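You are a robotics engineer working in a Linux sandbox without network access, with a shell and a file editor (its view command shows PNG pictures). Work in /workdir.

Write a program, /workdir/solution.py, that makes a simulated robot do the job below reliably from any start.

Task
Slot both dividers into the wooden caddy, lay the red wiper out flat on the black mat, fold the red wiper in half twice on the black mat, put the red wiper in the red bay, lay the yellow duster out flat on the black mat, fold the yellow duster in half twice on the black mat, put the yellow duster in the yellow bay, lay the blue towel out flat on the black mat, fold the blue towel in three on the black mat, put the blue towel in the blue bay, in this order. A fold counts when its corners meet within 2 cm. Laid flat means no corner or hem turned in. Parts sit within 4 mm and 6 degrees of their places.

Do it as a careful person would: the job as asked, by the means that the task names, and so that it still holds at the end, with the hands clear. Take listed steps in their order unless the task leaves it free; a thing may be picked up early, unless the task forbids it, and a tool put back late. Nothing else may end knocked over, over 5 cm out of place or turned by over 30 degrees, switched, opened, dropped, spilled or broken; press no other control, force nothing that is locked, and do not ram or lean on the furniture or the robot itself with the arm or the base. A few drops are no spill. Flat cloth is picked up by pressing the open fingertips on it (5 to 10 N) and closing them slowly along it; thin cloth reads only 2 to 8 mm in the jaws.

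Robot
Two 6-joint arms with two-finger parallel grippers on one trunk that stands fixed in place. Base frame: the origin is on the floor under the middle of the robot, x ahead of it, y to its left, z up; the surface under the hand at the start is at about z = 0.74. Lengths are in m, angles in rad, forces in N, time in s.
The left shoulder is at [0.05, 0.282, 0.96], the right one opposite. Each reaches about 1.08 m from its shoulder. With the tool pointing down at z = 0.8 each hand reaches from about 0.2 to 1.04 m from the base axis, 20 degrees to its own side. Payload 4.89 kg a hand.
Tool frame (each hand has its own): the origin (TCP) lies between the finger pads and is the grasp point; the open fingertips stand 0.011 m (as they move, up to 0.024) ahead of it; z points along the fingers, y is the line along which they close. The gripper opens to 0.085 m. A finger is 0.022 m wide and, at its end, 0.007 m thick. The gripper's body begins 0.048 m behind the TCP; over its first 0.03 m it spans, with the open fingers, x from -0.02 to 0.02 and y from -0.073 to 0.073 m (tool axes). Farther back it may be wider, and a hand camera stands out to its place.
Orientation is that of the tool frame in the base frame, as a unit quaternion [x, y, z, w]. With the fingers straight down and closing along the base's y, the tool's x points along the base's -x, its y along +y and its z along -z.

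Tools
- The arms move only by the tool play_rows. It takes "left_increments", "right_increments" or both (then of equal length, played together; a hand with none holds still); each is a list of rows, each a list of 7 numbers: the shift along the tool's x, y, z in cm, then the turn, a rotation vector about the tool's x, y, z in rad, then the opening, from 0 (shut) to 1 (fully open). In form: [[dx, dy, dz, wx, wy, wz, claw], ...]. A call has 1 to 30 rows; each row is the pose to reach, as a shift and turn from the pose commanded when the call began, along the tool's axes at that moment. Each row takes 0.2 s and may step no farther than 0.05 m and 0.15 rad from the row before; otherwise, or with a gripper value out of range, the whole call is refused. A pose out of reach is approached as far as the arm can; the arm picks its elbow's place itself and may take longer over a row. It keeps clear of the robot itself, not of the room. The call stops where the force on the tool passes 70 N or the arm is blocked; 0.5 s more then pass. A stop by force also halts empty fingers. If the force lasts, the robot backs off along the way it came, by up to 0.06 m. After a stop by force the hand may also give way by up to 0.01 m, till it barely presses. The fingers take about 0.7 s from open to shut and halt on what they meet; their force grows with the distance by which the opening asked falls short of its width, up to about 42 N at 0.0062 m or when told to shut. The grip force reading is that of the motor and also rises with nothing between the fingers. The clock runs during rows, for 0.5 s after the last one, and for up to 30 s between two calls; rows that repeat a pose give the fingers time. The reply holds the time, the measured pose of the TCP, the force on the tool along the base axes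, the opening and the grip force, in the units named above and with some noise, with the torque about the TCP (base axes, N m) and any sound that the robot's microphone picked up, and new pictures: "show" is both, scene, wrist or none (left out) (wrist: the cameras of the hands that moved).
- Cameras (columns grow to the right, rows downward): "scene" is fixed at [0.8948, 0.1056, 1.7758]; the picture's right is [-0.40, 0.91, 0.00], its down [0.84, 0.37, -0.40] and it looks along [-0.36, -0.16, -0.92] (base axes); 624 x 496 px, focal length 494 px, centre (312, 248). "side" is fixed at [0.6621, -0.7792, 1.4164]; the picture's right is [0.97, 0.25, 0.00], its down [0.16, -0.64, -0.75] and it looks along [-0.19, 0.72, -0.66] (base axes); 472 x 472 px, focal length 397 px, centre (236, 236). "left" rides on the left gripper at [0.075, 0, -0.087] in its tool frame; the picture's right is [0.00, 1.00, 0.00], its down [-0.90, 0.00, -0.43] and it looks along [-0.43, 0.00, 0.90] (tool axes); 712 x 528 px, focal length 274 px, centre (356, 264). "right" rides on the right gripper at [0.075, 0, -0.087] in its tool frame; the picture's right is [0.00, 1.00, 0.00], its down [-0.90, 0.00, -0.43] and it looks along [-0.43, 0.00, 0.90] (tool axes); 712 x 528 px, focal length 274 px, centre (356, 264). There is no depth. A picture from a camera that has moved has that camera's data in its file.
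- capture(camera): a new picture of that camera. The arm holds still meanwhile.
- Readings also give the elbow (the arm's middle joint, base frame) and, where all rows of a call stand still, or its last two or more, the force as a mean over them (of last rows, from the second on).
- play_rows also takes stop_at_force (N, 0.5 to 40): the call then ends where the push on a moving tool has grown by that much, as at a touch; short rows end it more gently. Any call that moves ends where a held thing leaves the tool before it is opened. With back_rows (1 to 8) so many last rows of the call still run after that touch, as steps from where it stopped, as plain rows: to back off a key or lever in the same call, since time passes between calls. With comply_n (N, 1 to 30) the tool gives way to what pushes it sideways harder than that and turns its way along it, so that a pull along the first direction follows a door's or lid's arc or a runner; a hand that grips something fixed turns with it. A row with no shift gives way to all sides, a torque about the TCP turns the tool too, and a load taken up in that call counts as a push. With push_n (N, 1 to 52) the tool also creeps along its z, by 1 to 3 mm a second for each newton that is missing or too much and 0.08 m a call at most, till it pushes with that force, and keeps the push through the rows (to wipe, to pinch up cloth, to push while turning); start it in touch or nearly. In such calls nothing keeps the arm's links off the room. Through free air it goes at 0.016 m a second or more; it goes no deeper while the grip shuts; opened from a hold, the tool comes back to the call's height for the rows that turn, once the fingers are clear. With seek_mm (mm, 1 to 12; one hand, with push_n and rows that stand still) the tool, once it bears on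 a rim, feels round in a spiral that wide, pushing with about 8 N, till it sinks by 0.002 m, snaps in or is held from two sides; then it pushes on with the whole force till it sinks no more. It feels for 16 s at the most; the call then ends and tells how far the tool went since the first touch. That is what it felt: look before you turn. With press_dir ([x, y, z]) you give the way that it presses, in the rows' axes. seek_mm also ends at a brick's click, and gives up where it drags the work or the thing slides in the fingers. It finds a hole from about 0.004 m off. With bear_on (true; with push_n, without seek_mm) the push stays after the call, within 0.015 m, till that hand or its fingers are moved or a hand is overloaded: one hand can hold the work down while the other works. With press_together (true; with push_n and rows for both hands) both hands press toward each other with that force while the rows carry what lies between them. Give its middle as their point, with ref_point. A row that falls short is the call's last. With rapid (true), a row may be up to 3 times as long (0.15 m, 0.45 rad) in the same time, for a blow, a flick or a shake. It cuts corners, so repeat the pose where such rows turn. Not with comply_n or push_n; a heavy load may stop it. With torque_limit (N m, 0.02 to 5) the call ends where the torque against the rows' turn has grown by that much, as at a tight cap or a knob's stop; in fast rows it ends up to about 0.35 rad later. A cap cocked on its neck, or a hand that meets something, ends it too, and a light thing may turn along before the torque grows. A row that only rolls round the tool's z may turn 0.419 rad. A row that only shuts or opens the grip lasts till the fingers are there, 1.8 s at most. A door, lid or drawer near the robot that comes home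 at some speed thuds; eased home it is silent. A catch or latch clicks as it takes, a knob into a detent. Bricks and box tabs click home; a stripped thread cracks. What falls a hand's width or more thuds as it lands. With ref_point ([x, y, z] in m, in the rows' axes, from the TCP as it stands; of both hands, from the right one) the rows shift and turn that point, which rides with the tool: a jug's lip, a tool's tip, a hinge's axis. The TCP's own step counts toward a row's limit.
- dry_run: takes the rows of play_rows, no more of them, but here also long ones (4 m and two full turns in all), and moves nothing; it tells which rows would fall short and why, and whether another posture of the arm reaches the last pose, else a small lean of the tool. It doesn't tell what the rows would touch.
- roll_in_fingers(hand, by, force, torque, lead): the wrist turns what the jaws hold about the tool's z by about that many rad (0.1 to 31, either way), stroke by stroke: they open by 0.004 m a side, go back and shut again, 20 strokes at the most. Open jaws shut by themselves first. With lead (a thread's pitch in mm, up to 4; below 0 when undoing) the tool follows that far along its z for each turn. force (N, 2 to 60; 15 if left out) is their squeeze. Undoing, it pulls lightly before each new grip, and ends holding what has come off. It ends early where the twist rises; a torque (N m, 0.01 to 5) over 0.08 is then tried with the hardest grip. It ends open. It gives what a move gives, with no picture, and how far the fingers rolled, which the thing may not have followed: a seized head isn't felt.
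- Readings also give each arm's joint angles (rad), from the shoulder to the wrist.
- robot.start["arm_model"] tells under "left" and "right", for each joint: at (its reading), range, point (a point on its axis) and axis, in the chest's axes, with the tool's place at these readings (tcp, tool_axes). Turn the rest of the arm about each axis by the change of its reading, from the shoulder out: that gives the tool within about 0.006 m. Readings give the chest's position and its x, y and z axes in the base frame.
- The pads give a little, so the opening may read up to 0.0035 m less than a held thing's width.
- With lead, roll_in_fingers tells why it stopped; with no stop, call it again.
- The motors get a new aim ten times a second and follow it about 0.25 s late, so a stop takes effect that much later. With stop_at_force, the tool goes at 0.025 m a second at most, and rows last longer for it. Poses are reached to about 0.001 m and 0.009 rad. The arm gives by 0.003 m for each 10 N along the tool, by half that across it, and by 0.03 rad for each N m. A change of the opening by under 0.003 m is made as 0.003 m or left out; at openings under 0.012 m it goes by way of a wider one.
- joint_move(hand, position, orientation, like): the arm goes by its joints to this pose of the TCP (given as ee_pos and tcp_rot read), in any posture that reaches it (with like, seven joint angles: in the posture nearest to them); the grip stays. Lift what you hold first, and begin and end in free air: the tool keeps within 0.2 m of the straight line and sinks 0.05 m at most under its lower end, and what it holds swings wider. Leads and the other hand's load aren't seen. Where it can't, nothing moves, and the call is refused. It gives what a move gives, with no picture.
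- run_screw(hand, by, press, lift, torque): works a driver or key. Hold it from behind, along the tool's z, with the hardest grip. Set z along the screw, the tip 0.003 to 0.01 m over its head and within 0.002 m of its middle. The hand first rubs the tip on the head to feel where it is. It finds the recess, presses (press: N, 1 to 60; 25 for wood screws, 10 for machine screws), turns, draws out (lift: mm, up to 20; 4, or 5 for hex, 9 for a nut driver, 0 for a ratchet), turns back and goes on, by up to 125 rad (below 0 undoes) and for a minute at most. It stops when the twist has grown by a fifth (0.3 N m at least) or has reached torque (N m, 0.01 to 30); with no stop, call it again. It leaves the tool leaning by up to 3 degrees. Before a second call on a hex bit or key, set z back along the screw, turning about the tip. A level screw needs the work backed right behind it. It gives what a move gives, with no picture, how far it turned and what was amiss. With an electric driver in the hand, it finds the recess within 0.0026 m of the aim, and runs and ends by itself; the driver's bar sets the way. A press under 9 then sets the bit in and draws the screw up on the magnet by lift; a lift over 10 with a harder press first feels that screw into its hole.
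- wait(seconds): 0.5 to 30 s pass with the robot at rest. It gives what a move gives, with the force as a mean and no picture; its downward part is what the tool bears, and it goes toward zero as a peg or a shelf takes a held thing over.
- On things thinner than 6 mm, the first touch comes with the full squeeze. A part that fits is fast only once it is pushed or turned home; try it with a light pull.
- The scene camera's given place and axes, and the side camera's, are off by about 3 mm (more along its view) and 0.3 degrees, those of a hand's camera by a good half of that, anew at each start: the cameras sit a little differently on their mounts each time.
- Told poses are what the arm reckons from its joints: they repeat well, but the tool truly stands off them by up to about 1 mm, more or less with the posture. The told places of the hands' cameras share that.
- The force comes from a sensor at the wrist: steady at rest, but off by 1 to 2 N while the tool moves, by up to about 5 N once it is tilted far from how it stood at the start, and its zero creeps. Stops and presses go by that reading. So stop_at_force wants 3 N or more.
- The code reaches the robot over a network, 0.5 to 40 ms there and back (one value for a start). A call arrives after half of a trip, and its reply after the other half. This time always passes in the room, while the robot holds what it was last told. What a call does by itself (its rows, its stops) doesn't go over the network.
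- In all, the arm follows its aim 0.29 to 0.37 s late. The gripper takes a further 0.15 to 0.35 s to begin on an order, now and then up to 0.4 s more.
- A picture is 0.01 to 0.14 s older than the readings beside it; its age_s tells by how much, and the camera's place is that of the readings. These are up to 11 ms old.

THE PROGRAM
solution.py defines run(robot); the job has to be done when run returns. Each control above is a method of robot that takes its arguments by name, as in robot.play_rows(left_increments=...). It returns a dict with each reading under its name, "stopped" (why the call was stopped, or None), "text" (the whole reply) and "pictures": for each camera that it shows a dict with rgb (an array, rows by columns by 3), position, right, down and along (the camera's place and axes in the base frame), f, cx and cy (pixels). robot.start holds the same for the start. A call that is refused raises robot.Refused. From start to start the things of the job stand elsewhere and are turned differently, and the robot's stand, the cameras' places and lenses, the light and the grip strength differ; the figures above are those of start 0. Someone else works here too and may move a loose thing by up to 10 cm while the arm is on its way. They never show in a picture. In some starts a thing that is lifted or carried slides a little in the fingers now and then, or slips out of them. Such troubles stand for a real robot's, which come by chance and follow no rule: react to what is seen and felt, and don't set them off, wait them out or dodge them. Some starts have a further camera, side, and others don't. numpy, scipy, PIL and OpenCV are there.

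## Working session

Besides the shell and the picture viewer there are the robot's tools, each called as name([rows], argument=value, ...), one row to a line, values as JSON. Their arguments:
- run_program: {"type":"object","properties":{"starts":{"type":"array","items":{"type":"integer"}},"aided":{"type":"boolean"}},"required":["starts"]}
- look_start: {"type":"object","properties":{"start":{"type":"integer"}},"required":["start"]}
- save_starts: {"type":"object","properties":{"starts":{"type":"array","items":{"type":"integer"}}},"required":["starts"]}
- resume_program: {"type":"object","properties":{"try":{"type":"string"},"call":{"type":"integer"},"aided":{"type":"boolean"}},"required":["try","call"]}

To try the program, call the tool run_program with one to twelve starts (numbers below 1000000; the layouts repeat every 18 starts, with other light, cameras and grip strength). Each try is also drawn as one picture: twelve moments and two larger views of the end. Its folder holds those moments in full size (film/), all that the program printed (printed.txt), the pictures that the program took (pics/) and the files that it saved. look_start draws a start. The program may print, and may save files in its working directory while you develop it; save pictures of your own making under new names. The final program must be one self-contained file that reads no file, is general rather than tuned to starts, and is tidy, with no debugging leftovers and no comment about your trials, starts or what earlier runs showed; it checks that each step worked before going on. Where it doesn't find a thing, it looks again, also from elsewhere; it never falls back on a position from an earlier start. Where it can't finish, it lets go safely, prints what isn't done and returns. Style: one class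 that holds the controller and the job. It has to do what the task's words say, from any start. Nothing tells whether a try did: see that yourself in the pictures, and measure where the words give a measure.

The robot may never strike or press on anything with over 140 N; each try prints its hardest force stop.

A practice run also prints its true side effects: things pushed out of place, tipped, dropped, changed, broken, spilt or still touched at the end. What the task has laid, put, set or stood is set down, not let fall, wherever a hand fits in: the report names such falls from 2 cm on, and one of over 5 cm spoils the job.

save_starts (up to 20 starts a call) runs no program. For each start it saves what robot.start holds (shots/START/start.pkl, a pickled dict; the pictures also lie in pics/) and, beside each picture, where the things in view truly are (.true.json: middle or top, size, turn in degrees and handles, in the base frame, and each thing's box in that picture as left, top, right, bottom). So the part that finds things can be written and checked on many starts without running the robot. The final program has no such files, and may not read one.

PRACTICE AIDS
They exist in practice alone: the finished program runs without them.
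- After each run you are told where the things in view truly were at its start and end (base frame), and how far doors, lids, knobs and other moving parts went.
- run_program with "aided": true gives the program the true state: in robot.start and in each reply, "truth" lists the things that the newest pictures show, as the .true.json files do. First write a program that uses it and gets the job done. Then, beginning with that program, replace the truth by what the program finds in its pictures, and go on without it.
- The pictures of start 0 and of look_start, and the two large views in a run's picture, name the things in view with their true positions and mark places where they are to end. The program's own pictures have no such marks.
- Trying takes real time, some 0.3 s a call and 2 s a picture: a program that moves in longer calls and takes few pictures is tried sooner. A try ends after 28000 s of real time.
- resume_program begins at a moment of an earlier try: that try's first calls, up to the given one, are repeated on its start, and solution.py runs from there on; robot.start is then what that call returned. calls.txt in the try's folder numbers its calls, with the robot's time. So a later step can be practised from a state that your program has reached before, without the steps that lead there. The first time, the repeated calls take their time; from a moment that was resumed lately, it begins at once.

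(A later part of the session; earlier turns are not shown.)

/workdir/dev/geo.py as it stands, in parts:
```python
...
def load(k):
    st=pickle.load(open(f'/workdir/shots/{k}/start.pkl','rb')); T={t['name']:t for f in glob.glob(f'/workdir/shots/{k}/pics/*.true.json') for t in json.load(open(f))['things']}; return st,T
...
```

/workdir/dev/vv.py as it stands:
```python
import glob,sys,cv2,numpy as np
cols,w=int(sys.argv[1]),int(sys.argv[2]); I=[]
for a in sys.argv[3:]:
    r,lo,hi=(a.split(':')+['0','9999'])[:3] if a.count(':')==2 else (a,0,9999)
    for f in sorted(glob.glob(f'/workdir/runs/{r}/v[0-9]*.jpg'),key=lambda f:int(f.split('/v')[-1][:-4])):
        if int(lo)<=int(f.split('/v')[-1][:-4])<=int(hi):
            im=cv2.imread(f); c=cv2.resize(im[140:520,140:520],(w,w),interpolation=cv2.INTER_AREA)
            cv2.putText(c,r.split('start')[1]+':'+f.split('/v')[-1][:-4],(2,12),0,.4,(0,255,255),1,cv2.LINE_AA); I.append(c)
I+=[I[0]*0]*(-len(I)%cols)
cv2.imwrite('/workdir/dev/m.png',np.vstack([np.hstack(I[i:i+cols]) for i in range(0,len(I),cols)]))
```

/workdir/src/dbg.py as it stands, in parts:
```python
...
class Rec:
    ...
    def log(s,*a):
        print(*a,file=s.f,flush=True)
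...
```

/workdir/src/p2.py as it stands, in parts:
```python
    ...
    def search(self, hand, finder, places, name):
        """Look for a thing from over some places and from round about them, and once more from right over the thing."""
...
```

View /workdir/dev/m.png

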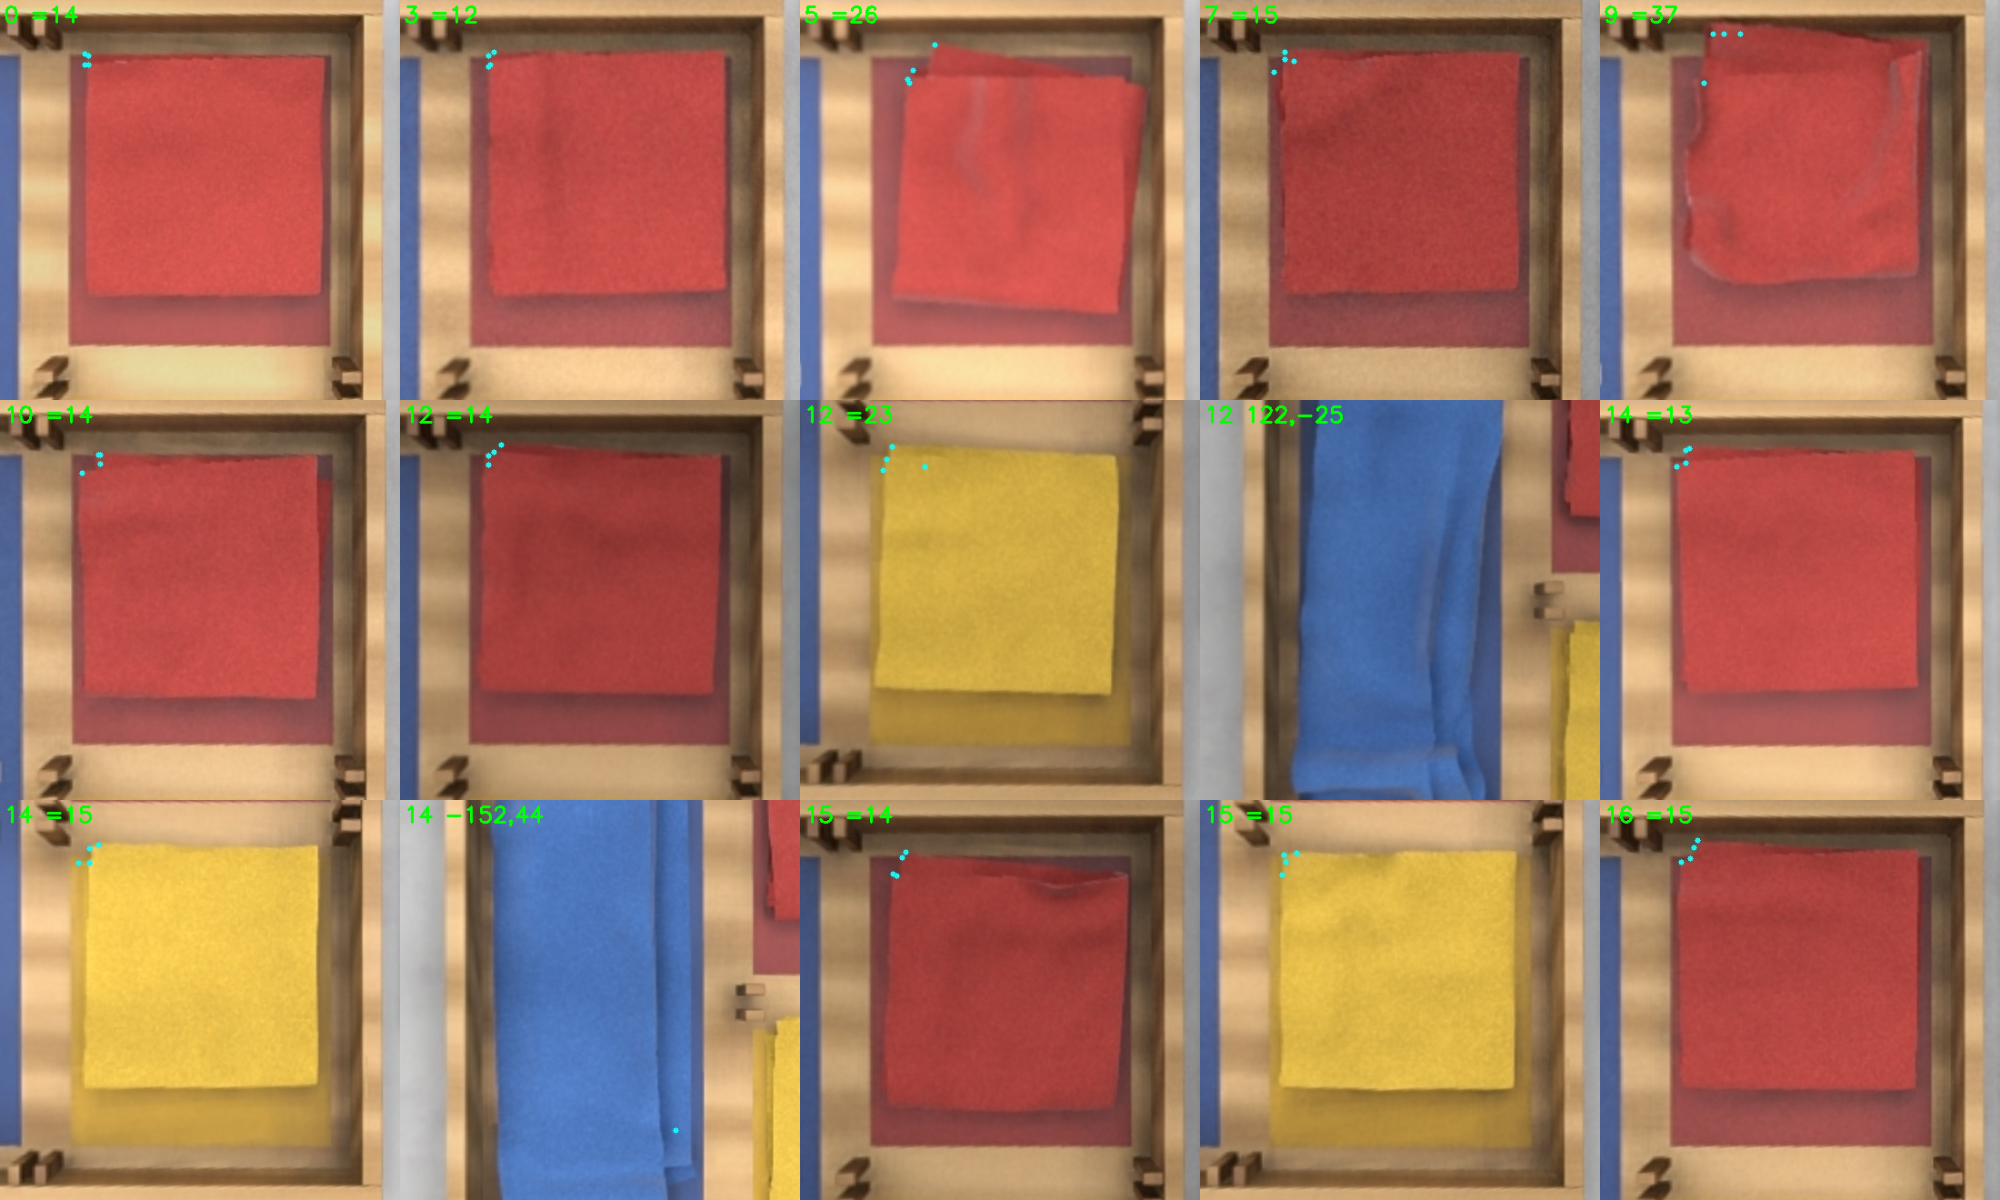

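```bash
cd /workdir; for r in runs/1{09,10,11,12,15,16}_start*; do grep -h -B4 -A2 "FOLD Q2[6-9][0-9]/[0-9]*/2[6-9]" <(grep FOLD $r/log.txt) | grep -v "L.*R" | sed 's/  \* FOLD //' | tr '\n' '|' | sed "s#^#$r: #" | cut -c6-420; echo; done | grep -v '^$'; grep -n "way \* 0.0[0-9]*$" /tmp/src_bak*/p6.py; ls runs/111_start0 | head -20 | tr '\n' ' '
```

```text
110_start30: 41 42|down -42,-134 37,-136 40,134 -34,136 h28|Q281/93/282/85 a3 o7.2/9.5 -40,-135 37,-138 38,135 -36,137 h23|air 89,-35 91,16 -98,42 -82,-22|down 115,-36 109,21 -110,44 -113,-28 h34|
111_start14: 46 36|down -40,140 42,130 41,-140 -44,-132 h27|Q278/93/291/86 a5 o2.9/3.5 -36,138 34,135 40,-141 -39,-133 h15|35 38|down 50,-123 -26,-142 -52,132 30,133 h25|Q280/85/281/90 a8 o3.2/2.9 32,-129 -27,-139 -42,134 37,133 h19|air 94,39 93,-30 -95,-43 -93,33|down 98,43 108,-23 -100,-48 -108,29 h41|
111_start17: 47 47|down 37,134 -28,137 -39,-135 30,-135 h30|Q276/90/285/93 a4 o2.3/2.9 36,135 -28,137 -38,-136 30,-136 h15|air -93,28 -75,-29 88,-27 79,29|down -113,29 -123,-30 120,-35 115,35 h27|
111_start7: 47 41|down 42,-136 -39,-137 -36,138 34,134 h26|Q276/87/286/95 a3 o2.8/3.2 38,-137 -36,-135 -32,137 30,136 h13|air 82,45 94,-27 -72,-33 -104,16|down 118,30 116,-32 -129,-27 -104,28 h36|
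111_start8: 36 43|down 31,136 -43,135 -30,-138 42,-134 h31|Q280/92/283/87 a3 o2.9/7.9 26,136 -44,136 -26,-138 44,-135 h18|air -105,23 -81,-30 91,-32 94,38|down -115,19 -114,-35 115,-28 114,43 h37|
115_start13: g43 o8.5/2.4|g39 o2.7/2.7|44 46|down 52,128 -50,132 -45,-140 42,-122 h27|Q281/95/277/105 a6 o2.7/2.7 54,130 -48,134 -48,-138 41,-125 h20|air -96,36 -88,-58 101,-14 84,36|down -118,39 -94,-45 112,-31 98,38 h33|
115_start17: BAY o7.5 -6,4 6,-1 -9,3 8,-7 =20 h22|g43 o2.0/2.3|55 36|down -30,150 53,124 32,-148 -56,-125 h26|Q283/92/291/80 a7 o2.0/2.3 -25,147 50,121 29,-144 -53,-125 h24|air -84,-47 -114,23 96,21 101,2|down -127,-46 -106,26 114,21 118,-1 h40|
115_start8: BAY o2.9 -7,4 -6,1 -4,-10 16,4 =25 h27|g39 o2.4/2.9|50 45|down 36,-143 -60,-128 -40,140 64,132 h21|Q281/103/281/101 a5 o2.4/2.9 39,-141 -61,-130 -40,138 62,132 h11|air 92,46 115,-39 -94,-49 -113,41|down 106,56 132,-42 -128,-52 -110,40 h26|
116_start12: BAY o2.2 -3,-16 -5,8 8,2 1,6 =23 h22|V1b|35 39|down -30,133 46,133 28,-136 -44,-131 h22|Q289/83/281/108 a8 o2.2/2.2 -42,136 62,133 32,-141 -51,-127 h27|air -84,-60 -92,25 81,33 94,2|down -110,-50 -108,38 108,36 110,-26 h35|
116_start14: BAY o2.0 -4,6 6,-5 4,0 -4,0 =15 h22|V1b|49 49|down 42,-140 -62,-134 -43,142 62,132 h20|Q283/104/279/105 a5 o2.3/2.3 40,-141 -62,-132 -40,142 63,131 h12|air 79,44 96,-34 -71,-52 -104,40|down 99,54 104,-48 -86,-50 -117,46 h31|
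/tmp/src_bak2/p6.py:79:        goal = (hem["left"] + hem["right"]) / 2 - way * 0.016
/tmp/src_bak3/p6.py:100:        goal = (hem["left"] + hem["right"]) / 2 - way * 0.021
/tmp/src_bak4/p6.py:102:        goal = (hem["left"] + hem["right"]) / 2 - way * 0.031
c003_left.pkl c005_left.pkl c008_left.pkl c010_left.pkl c013_right.pkl c015_right.pkl c018_right.pkl c020_right.pkl c023_right.pkl c025_right.pkl c027_right.pkl c029_right.pkl c031_right.pkl c033_right.pkl c035_right.pkl c037_right.pkl c046_right.pkl c048_right.pkl c050_right.pkl c052_right.pkl 
```

```bash
cd /workdir; python3 - <<'E'
import glob,pickle,numpy as np,re
np.set_printoptions(linewidth=200)
for r in sorted(glob.glob('runs/11[56]_start*')):
    L=open(r+'/log.txt').read().split('\n'); n=0; ev=[]; R=None
    for l in L:
        m=re.match(r'#(\d+)',l)
        if m: n=int(m[1])
        m=re.search(r'R (\[[^\]]*\])',l)
        if m and l[0]=='#': R=np.array(eval(m[1]))
        if '* FOLD' in l: ev.append((n,l,R))
        m=re.search(r'FOLD V\d(\w)',l)
        if m: ev[-1]=(n,'COL'+m[1],R)
    col='r'
    for i,(n,l,R) in enumerate(ev):
        if l[:3]=='COL': col=l[3]
        if 'FOLD air' in l and i+1<len(ev) and 'FOLD down' in ev[i+1][1] and '=' in ev[i+1][1] and col!='b':
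            out=[]
            for nn,_,RR in ev[i:i+2]:
                d=pickle.load(open(glob.glob(f'{r}/c{nn:03d}_*.pkl')[0],'rb'))
                t=[x for x in d['truth'] if x['name'] in('red wiper','yellow duster') and x['name'][0]==col][0]
                out.append((np.array(t['own_corners'])-RR)*1000)
            o=np.argsort(out[1][:,2])
            print(r[5:],col,' '.join('%d,%d,%d'%tuple(p) for p in out[0][o]),'||',' '.join('%d,%d,%d'%tuple(p) for p in out[1][o]),ev[i+1][1].split()[-2])
E
```

```text
115_start0 r 10,0,-146 -4,-1,-123 -9,-2,-125 8,-9,-120 || -131,-8,-28 -107,-12,-22 -110,-14,-20 -85,-28,-17 =51
115_start0 r 23,-12,-119 2,-10,-131 -15,-13,-132 -21,-19,-110 || -99,-22,-30 -115,-14,-23 -118,-19,-19 -95,-23,-13 =24
115_start13 r 11,-3,-124 2,-6,-129 0,-5,-128 -1,-8,-124 || -102,-12,-30 -111,-13,-28 -113,-11,-27 -111,-14,-25 =11
115_start13 r 0,-48,-145 -8,-53,-146 -18,-50,-145 -27,-46,-137 || -119,-61,-31 -124,-61,-26 -124,-59,-25 -122,-61,-23 =9
115_start13 r 14,-294,-160 9,-294,-155 9,-292,-154 11,-294,-152 || -222,-294,-28 -227,-294,-23 -227,-292,-22 -225,-294,-20 =26
115_start14 r 22,11,-156 21,-2,-123 0,-1,-128 2,-1,-131 || -140,16,-29 -100,-6,-29 -115,-7,-25 -118,-3,-25 =46
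115_start14 r 19,-9,-123 11,3,-116 -12,-4,-130 -18,-7,-124 || -105,-16,-30 -101,0,-28 -116,-12,-22 -110,-17,-15 =23
115_start14 r 0,-56,-140 -1,-42,-131 -27,-45,-145 -29,-40,-135 || -117,-59,-31 -110,-44,-29 -126,-54,-17 -104,-59,-16 =23
115_start17 r 20,-7,-114 12,-6,-129 -4,-5,-128 -4,-12,-120 || -100,-16,-30 -113,-13,-27 -116,-9,-23 -109,-15,-22 =19
115_start17 r 16,-30,-142 -1,-32,-152 -14,-37,-136 -19,-37,-151 || -112,-61,-32 -123,-56,-25 -109,-60,-24 -126,-49,-22 =21
115_start2 r 22,-7,-124 2,-10,-129 9,-5,-131 -8,-13,-122 || -110,-11,-29 -116,-15,-27 -118,-8,-27 -106,-18,-18 =18
115_start2 r 19,-11,-120 11,-5,-130 5,-5,-131 -4,-12,-122 || -103,-15,-30 -114,-8,-30 -114,-11,-25 -106,-16,-21 =14
115_start2 r -8,-57,-138 -13,-51,-145 -20,-47,-144 -30,-54,-133 || -119,-60,-31 -125,-55,-29 -126,-52,-22 -105,-59,-20 =22
115_start4 r 15,4,-123 -17,3,-120 25,-6,-101 -20,21,-145 || -105,-9,-29 -112,-3,-23 -68,-27,-23 -138,14,-20 =82
115_start6 r 7,-8,-134 8,-12,-122 -9,-20,-122 -10,-21,-119 || -122,-3,-28 -104,-12,-27 -112,-14,-25 -111,-16,-24 =20
115_start6 r -19,-44,-140 -20,-44,-132 -18,-43,-144 -26,-33,-157 || -115,-64,-27 -109,-65,-26 -120,-50,-24 -134,-40,-19 =36
115_start7 r 2,-9,-128 16,-8,-123 7,6,-132 -8,-11,-121 || -113,-14,-29 -106,-8,-29 -115,-4,-27 -106,-16,-21 =16
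115_start7 r 29,-2,-88 3,-14,-113 -1,-11,-109 -14,-5,-107 || -61,16,-28 -101,-14,-28 -96,-15,-27 -97,-16,-15 =51
115_start8 r 25,-7,-121 20,-6,-113 -15,-22,-138 -20,-2,-123 || -97,-16,-30 -103,-14,-30 -121,-33,-30 -110,-14,-25 =29
115_start8 r -6,-55,-129 -11,-50,-125 -42,-36,-129 -32,-55,-153 || -109,-56,-31 -109,-53,-30 -111,-42,-23 -132,-56,-22 =25
115_start9 r 0,-8,-132 -10,-6,-130 3,-13,-120 -11,-9,-120 || -118,-11,-27 -119,-9,-26 -104,-19,-25 -109,-12,-24 =18
115_start9 r -6,-52,-146 -3,-64,-130 -16,-51,-143 -17,-51,-132 || -122,-60,-28 -110,-67,-27 -121,-58,-26 -113,-58,-24 =14
115_start9 r 10,-295,-157 22,-301,-156 11,-292,-155 18,-292,-153 || -226,-295,-23 -214,-301,-22 -225,-292,-21 -218,-292,-19 =15
116_start0 r 1,-58,-139 -15,-54,-144 -25,-58,-141 -31,-58,-131 || -117,-63,-31 -122,-61,-29 -123,-63,-27 -117,-60,-17 =14
116_start0 y 0,-55,-140 -8,-48,-145 -22,-59,-134 -16,-57,-146 || -117,-61,-32 -126,-51,-32 -117,-62,-28 -126,-63,-26 =15
116_start10 r -5,-53,-141 -9,-56,-144 -9,-57,-129 -18,-49,-142 || -119,-54,-32 -123,-54,-30 -114,-64,-28 -124,-55,-26 =14
116_start10 y 7,-41,-134 -4,-45,-143 -15,-47,-142 -22,-45,-130 || -90,-54,-34 -115,-65,-33 -114,-67,-33 -105,-66,-27 =27
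116_start12 r 2,-43,-146 -11,-46,-148 -23,-44,-150 -32,-50,-139 || -118,-60,-32 -125,-57,-32 -129,-52,-28 -123,-60,-25 =14
116_start12 y 1,-43,-150 5,-55,-141 -10,-52,-148 -17,-55,-139 || -116,-40,-33 -114,-63,-32 -127,-58,-26 -120,-61,-26 =23
116_start14 r 18,-6,-136 -19,-45,-131 -48,-57,-107 -22,-42,-113 || -117,-63,-30 -125,-61,-28 -115,-68,-24 -125,-63,-24 =13
116_start14 y 3,-57,-145 0,-48,-152 -12,-55,-145 -12,-54,-137 || -117,-65,-32 -128,-55,-32 -125,-60,-30 -117,-60,-28 =15
116_start15 r 0,-57,-138 -13,-54,-144 -24,-52,-146 -39,-53,-129 || -112,-59,-32 -122,-54,-30 -125,-52,-29 -111,-57,-25 =15
116_start15 y 1,-63,-134 -3,-62,-140 -23,-61,-140 -23,-54,-138 || -111,-64,-32 -119,-62,-32 -123,-63,-29 -123,-56,-28 =15
116_start16 r 4,-43,-145 0,-36,-150 -31,-52,-146 -27,-64,-132 || -120,-60,-31 -126,-58,-31 -129,-56,-28 -118,-65,-26 =14
116_start3 r 2,-58,-133 -17,-60,-142 -29,-53,-144 -37,-56,-132 || -117,-61,-32 -123,-61,-27 -125,-58,-25 -119,-60,-24 =11
116_start5 r -8,-36,-131 -11,-30,-154 2,-42,-141 -28,-38,-123 || -110,-50,-28 -131,-37,-26 -117,-49,-26 -107,-50,-19 =28
116_start7 r 7,-60,-135 -7,-53,-142 -10,-58,-140 -30,-59,-132 || -113,-69,-31 -120,-63,-30 -124,-62,-28 -118,-57,-22 =15
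116_start9 r 6,-43,-156 -29,-55,-123 -23,-50,-159 -26,-44,-161 || -134,-32,-26 -106,-51,-10 -134,-47,-8 -134,-41,-3 =37
```

```bash
cd /workdir; tail -3 solution.py; cat dev/ed.py; sed -n 1,52p src/fake.py
```

```text
CAP=700
ORDER=lambda k:['red','yellow','blue']
VS=[((.042,.014),(.056,.037)),((.042,.014),(.043,.026))]
def sub(p,*pairs):
    p='/workdir/src/'+p; s=open(p).read()
    for a,b in zip(pairs[::2],pairs[1::2]):
        if isinstance(a,tuple): i=s.index(a[0]); j=s.index(a[1],i+1) if a[1] else len(s); s=s[:i]+b+s[j:]
        else:
            assert a in s,a
            s=s.replace(a,b)
    open(p,'w').write(s)
# offline smoke test: kinematic fake robot with a drawn scene; reports poses that the arm model calls out of reach
import sys,os,traceback,numpy as np,cv2
from scipy.spatial.transform import Rotation as R
sys.path.insert(0,'/workdir/dev'); from geo import *
os.makedirs('/tmp/f',exist_ok=True); os.chdir('/tmp/f'); S=solution
RGB={'red':(180,45,40),'yellow':(200,160,20),'blue':(40,80,160)}
class F:
    class Refused(Exception): pass
    def __init__(s,k):
        s.start,T=load(k); s.st=dict(s.start); s.st.pop('pictures'); s.mat=np.array(T['black mat']['top']); s.cad=np.r_[s.mat[:2]+[.055,-.35],0]; s.rng=np.random.default_rng(k); s.bad=set(); s.n={}; s.calls=set()
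    def play_rows(s,**kw):
        P={}; names=[f.name for f in traceback.extract_stack()]; s.calls|=set(names); where='/'.join([n for n in names if n not in('play','move','go','call','play_rows','carry','trail')][-2:])
        for h in('left','right'):
            rows=kw.get(h+'_increments'); r=R.from_quat(s.st[h+'_tcp_rot']); P[h]=[(np.array(s.st[h+'_ee_pos']),r)]*30
            if not rows: continue
            assert 1<=len(rows)<=30; a=np.vstack([np.zeros(7),rows]); m=3 if kw.get('rapid') else 1
            assert np.linalg.norm(np.diff(a[:,:3],axis=0),axis=1).max()<=5*m+1e-6, 'step'
            rs=R.from_rotvec(a[:,3:6]); assert (rs[:-1].inv()*rs[1:]).magnitude().max()<=0.15*m,'turn'
            assert a[:,6].min()>=0 and a[:,6].max()<=1
            P[h]=[(s.st[h+'_ee_pos']+r.apply(x[:3])/100,r*q) for x,q in zip(a[1:],rs[1:])]; n=len(rows)
            if not all(J.reaches(h,*p) for p in P[h]): s.bad.add('reach '+h+' '+where)
            s.st[h+'_ee_pos']=np.round(P[h][-1][0],4).tolist(); s.st[h+'_tcp_rot']=P[h][-1][1].as_quat().tolist(); s.st[h+'_opening']=max(0.003,a[-1,6]*0.085)
        if min(J.clearance({h:P[h][i] for h in P}) for i in range(n-1,-1,-2))<0.002: s.bad.add('touch '+where)
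        s.st['clock']+=0.5+0.2*n; s.st['stopped']=None; s.st['text']=''
        return dict(s.st)
    def capture(s,camera):
        h=camera; r=R.from_quat(s.st[h+'_tcp_rot']); fr=[f for f,_ in traceback.walk_stack(sys._getframe())]; names=[f.f_code.co_name for f in fr]; loc={k:v for f in fr[:0:-1] for k,v in f.f_locals.items()}
        p=dict(rgb=np.full((528,712,3),170,np.uint8),f=274,cx=356,cy=264,position=s.st[h+'_ee_pos']+r.apply([.075,0,-.087]),right=r.apply([0,1,0]),down=r.apply([-.9025,0,-.4307]),along=r.apply([-.4307,0,.9025]))
        def poly(P,c):
            if ((P-p['position'])@p['along']).min()>.02: cv2.fillPoly(p['rgb'],[np.int32(J.project(p,P)*16)],c,cv2.LINE_AA,4)
        def box(pose,b,z,c): poly(np.c_[J.placed(np.array(pose),J.box_corners(b)),[z]*4],c)
        col=loc.get('colour','red'); m=np.r_[s.mat[:2],0]
        if r.apply([0,0,1])[2]>-0.5:
            o=S.OTHER[h]; poly(s.st[o+'_ee_pos']+R.from_quat(s.st[o+'_tcp_rot']).apply([[0,0,0],[.06,0,.24],[0,.02,.34],[-.03,.05,.25]]),RGB[col])
        else:
            box(m,(0,0,.33,.33),.744,(60,60,62)); box(s.cad,S.CADDY,.746,(200,165,120))
            for c,b in S.PATCHES.items(): box(s.cad,b,.746,RGB[c])
            for n,x in (('long',.29),('short',.25)): box(s.cad,(x,0,.006,max(S.SLOTS[n][2:])),.796,(105,75,55))
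            if 'folded' in names: box(m+[.06,0,.05],(0,0,*loc['size'][::-1]),.746,RGB[col])
            elif 'extent' in names: box(m+[0,0,.05],(0,0,.25,.27),.746,RGB[col])
            elif 'stands_in' in names: box(s.cad,loc['box'],.794,(105,75,55))
            elif 'look_at_cloth' in names:
                n=s.n[col]=s.n.get(col,0)+1
                if n<=2: box(m+{'red':(.26,0,.3),'yellow':(.42,0,.3),'blue':(.22,.28,.3)}[col],(0,0,.1,.17),.746,RGB[col])
                else:
                    q=J.placed(m+[0,0,s.rng.uniform(-.15,.15)],J.box_corners((0,0,*S.CLOTHS[col][::int(os.environ.get('W',1)) if n<14 else 1])))+s.rng.normal(0,.005*(n<9),(4,2))
                    if n<6: q=np.vstack([q[1:],q[0]*.84+q[3]*.16,q[0]*.84+q[1]*.16])
                    poly(np.c_[q,[.746]*len(q)],RGB[col])
        return {'pictures':{camera:p}}
for k in map(int,sys.argv[1:]):
    f=F(k); S.run(f)
    L=open('log.txt').read().split('\n'); print(k,int(f.st['clock']),'; '.join(l[4:60].replace('ACT ','') for l in L if l.startswith(('  * ACT','  * TROUBLE')))[:300],f.bad); print('\n'.join(l for l in L if l and not l.startswith(('#','  * ')))[-700:],end='')
```

```bash
cd /workdir; python3 dev/vv.py 6 330 116_start11:100:420 116_start3:290:420
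```

```text
(no output)
```

View /workdir/dev/m.png

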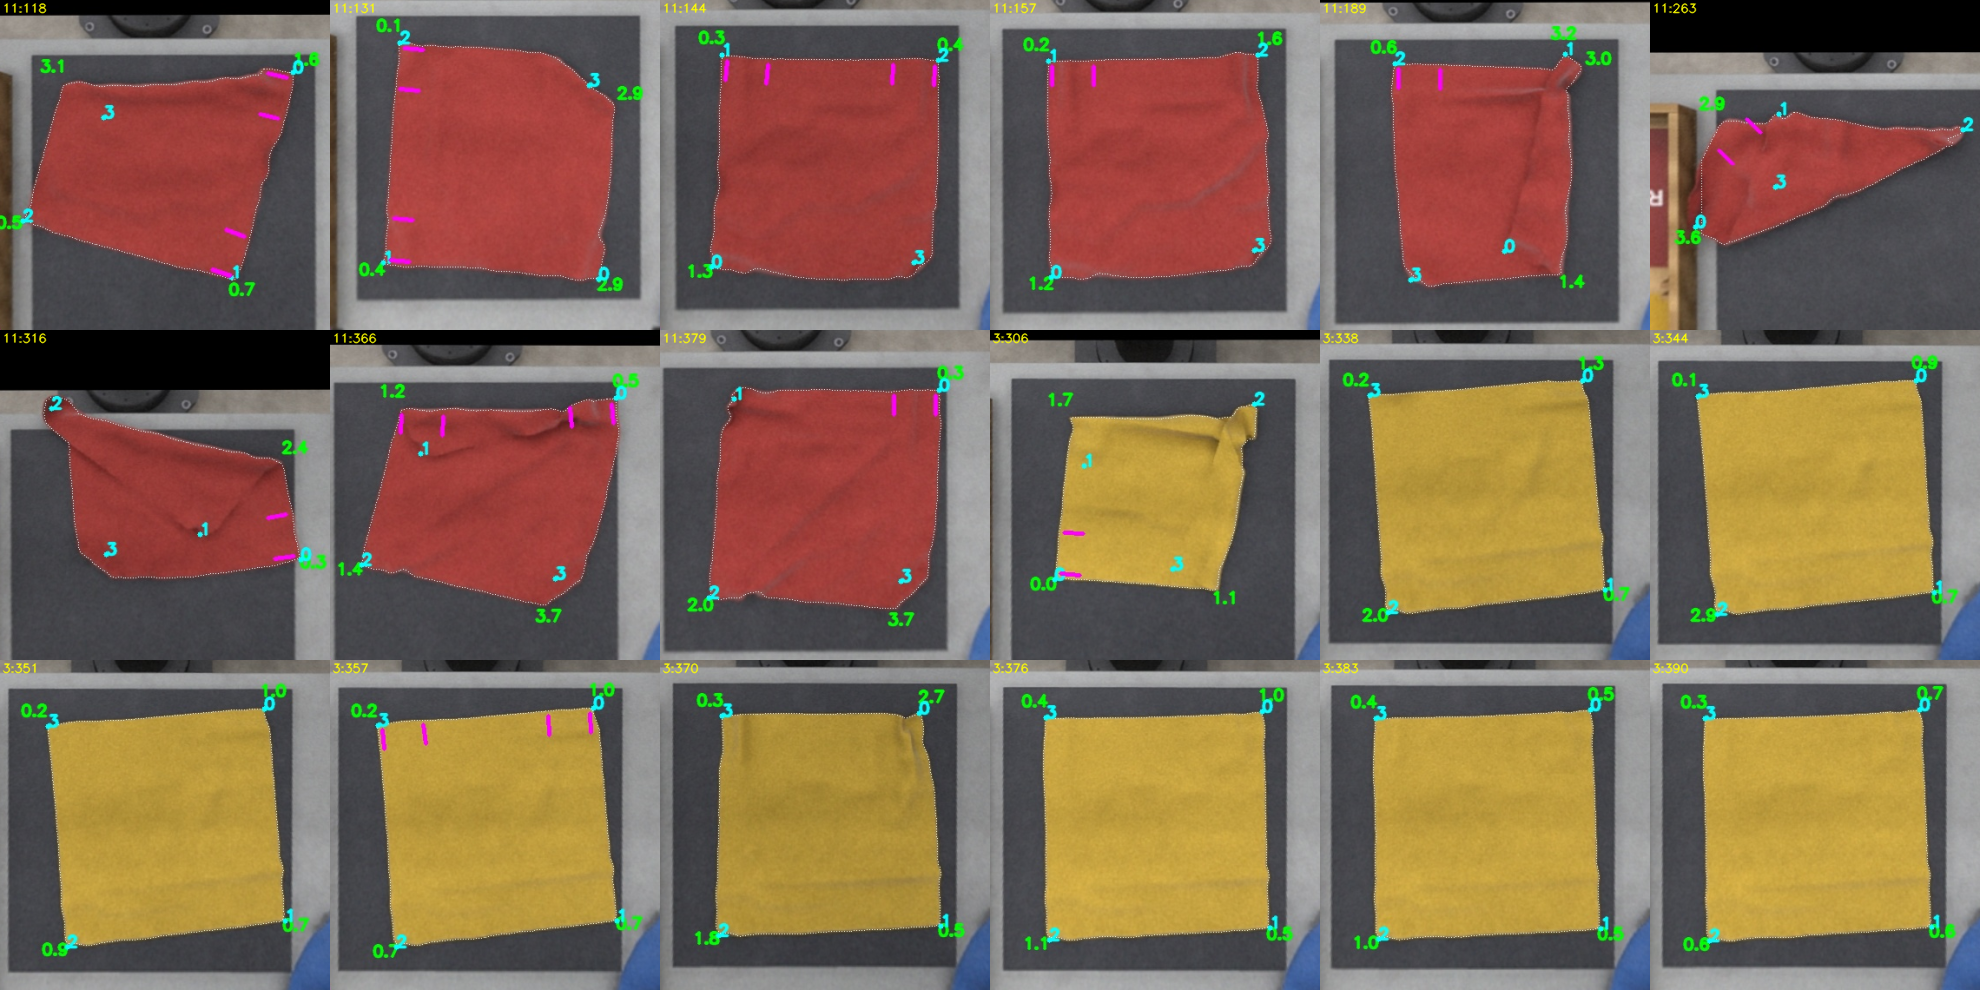

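```bash
cd /workdir; python3 - <<'E'
import glob,re,numpy as np
for r in sorted(glob.glob('runs/11[256]_start*')):
    L=[l for l in open(r+'/log.txt').read().split('\n') if l.startswith('  * ')]
    for i,l in enumerate(L):
        if '* truth' in l: T=np.array(eval(l[l.index('[['):])); top=float(l.split()[4]); col=l.split()[2]
        if '* FLAT' in l:
            sh,lk=[eval(x) for x in re.findall(r'\[[^\]]*\]',l)]
            if 10<=max(lk)<=30 and max(sh[:4])<40:
                j=int(np.argmax(lk)); d=np.array([(1,-1),(1,1),(-1,1),(-1,-1)][j]); c=T[np.argmax((T[:,:2]-T[:,:2].mean(0))@d)]
                nx=next((x for x in L[i+1:i+7] if '* FLAT' in x),''); act=next((x for x in L[i+1:i+3] if '* ACT' in x or 'RES' in x),'')
                print(r[5:].replace('start',''),col[0],j,max(lk),'z%d top%d'%(round(c[2]*1000-744),round(top*1000-744)),act[8:],'->',(re.findall(r'\[[^\]]*\]',nx)+['',''])[1])
E
```

```text
112_36 r 0 11 z1 top13 s3:13 -> [12, 3, 0, 1]
112_36 r 0 12 z1 top13 s0:12 -> [11, 3, 0, 0]
112_36 r 0 11 z1 top13 s4:7 -> [11, 3, 0, 0]
112_36 r 0 11 z1 top13 flat 446 -> 
112_36 r 1 11 z1 top18 s4:23 -> [11, 6, 6, 0]
112_36 r 0 11 z11 top11 s3:11 -> [7, 6, 3, 1]
112_36 r 0 10 z10 top10 s5:7 -> [10, 3, 0, 2]
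112_36 r 0 10 z10 top10 flat 752 -> 
112_40 y 2 13 z1 top18 s2:25 -> [7, 3, 2, 3]
112_45 r 2 17 z1 top15 s2:17 -> [0, 6, 10, 2]
112_45 r 2 10 z1 top9 s4:13 -> [0, 3, 11, 0]
112_45 r 2 11 z1 top7 flat 302 -> 
112_45 r 1 12 z1 top17 s5:12 -> [2, 8, 3, 3]
112_45 r 1 11 z1 top12 s2:19 -> [1, 10, 4, 2]
112_45 r 1 10 z1 top12 s3:8 -> [2, 10, 4, 9]
112_45 r 1 10 z1 top12 s5:11 -> [0, 8, 2, 9]
112_45 r 0 21 z3 top12 S -> 
112_47 r 1 10 z13 top19 s2:30 -> [3, 9, 3, 1]
112_47 r 0 13 z5 top20 s0:28 -> [7, 4, 3, 5]
112_51 r 0 16 z1 top12 s4:24 -> [16, 1, 3, 2]
112_51 r 0 16 z1 top9 s0:18 -> [14, 0, 3, 2]
112_51 r 0 14 z1 top10 s0:16 -> [13, 1, 3, 2]
112_51 r 0 13 z1 top8 s3:13 -> [9, 2, 3, 2]
112_51 r 0 10 z1 top8 P -> [9, 3, 2, 1]
112_53 r 3 30 z1 top16 S -> 
115_0 r 3 10 z1 top14 s5:17 -> [4, 3, 0, 2]
115_1 r 0 11 z17 top17 s0:14 -> [9, 2, 0, 0]
115_1 r 0 10 z18 top18 s2:7 -> [9, 0, 0, 0]
115_1 r 0 10 z18 top18 s0:13 -> [9, 2, 0, 1]
115_1 r 0 15 z16 top16 s0:21 -> [14, 2, 1, 0]
115_1 r 0 14 z16 top16 s4:10 -> [14, 1, 0, 0]
115_1 r 0 14 z13 top13 P -> [15, 2, 3, 0]
115_1 r 0 15 z15 top15 s0:15 -> [7, 5, 3, 1]
115_14 r 3 14 z1 top20 P -> [8, 8, 5, 13]
115_14 r 3 13 z5 top21 s5:30 -> [3, 7, 2, 7]
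115_14 r 0 10 z1 top9 flat 587 -> 
115_2 r 0 12 z1 top12 s0:24 -> [4, 2, 0, 4]
115_3 r 2 14 z1 top22 P -> [10, 13, 3, 8]
115_3 r 1 13 z1 top24 S -> 
115_3 r 2 26 z1 top16 S -> 
115_3 r 2 14 z1 top15 s2:28 -> [0, 7, 14, 2]
115_3 r 2 14 z1 top11 s0:16 -> [2, 1, 12, 2]
115_3 r 2 12 z1 top11 s4:15 -> [0, 0, 15, 2]
115_3 r 2 15 z1 top9 s2:15 -> [0, 0, 13, 1]
115_3 r 2 13 z1 top10 s4:16 -> [0, 0, 13, 1]
115_3 r 2 13 z1 top9 s5:8 -> [0, 0, 12, 0]
115_3 r 2 12 z1 top9 P -> [8, 14, 1, 7]
115_3 r 1 14 z1 top23 S -> 
115_4 r 2 10 z1 top17 s2:30 -> [5, 6, 2, 5]
115_6 r 1 10 z1 top24 s2:27 -> [0, 4, 1, 6]
115_7 r 3 17 z21 top21 s5:39 -> [3, 3, 6, 15]
115_7 r 3 15 z19 top19 s2:16 -> [4, 3, 3, 8]
115_8 r 0 15 z1 top17 s4:27 -> [7, 1, 2, 1]
115_8 b 1 17 z1 top19 s5:35 -> [0, 15, 4, 2]
115_8 b 1 15 z1 top17 s0:26 -> [1, 10, 3, 2]
115_8 b 1 10 z1 top11 s0:14 -> [1, 7, 0, 3]
115_9 y 1 11 z1 top10 s0:11 -> [0, 6, 3, 0]
116_0 y 0 12 z1 top14 s2:25 -> [10, 9, 4, 3]
116_0 y 0 10 z1 top14 s0:22 -> [7, 4, 4, 2]
116_11 r 1 21 z16 top16 P -> [4, 21, 2, 1]
116_11 r 1 21 z16 top16 S -> 
116_11 r 1 25 z1 top26 S -> 
116_14 y 1 11 z1 top9 s0:11 -> [0, 7, 5, 0]
116_14 b 3 17 z2 top29 P -> [7, 4, 5, 7]
116_15 y 2 11 z1 top20 P -> [6, 4, 6, 6]
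116_15 b 3 29 z1 top13 S -> 
116_2 r 0 15 z2 top18 s4:26 -> [17, 3, 3, 2]
116_2 r 0 17 z2 top12 s3:30 -> [16, 2, 1, 3]
116_2 r 0 16 z2 top9 s0:21 -> [15, 1, 1, 1]
116_2 r 0 15 z4 top9 P -> [13, 5, 4, 4]
116_2 r 0 13 z3 top11 s3:21 -> [16, 3, 4, 3]
116_2 r 0 16 z3 top9 s4:21 -> [14, 1, 0, 0]
116_2 r 0 14 z3 top9 P -> [6, 4, 3, 16]
116_2 r 3 16 z1 top11 s2:17 -> [5, 4, 4, 16]
116_2 r 3 16 z1 top9 s3:19 -> [3, 2, 2, 13]
116_2 r 3 13 z1 top9 s5:21 -> [0, 2, 0, 11]
116_2 r 3 11 z1 top9 s2:21 -> [1, 0, 2, 15]
116_2 r 3 15 z1 top9 s3:19 -> [3, 0, 0, 15]
116_2 r 3 15 z1 top10 s5:2 -> [2, 0, 1, 15]
116_2 r 3 15 z1 top10 S -> 
116_2 r 1 20 z1 top17 P -> [18, 5, 0, 3]
116_2 r 0 18 z1 top11 S -> 
116_3 r 3 13 z8 top12 s2:15 -> [5, 4, 4, 4]
116_7 r 2 16 z1 top16 s4:31 -> [3, 0, 9, 2]
116_9 y 0 17 z1 top18 s4:37 -> 
```

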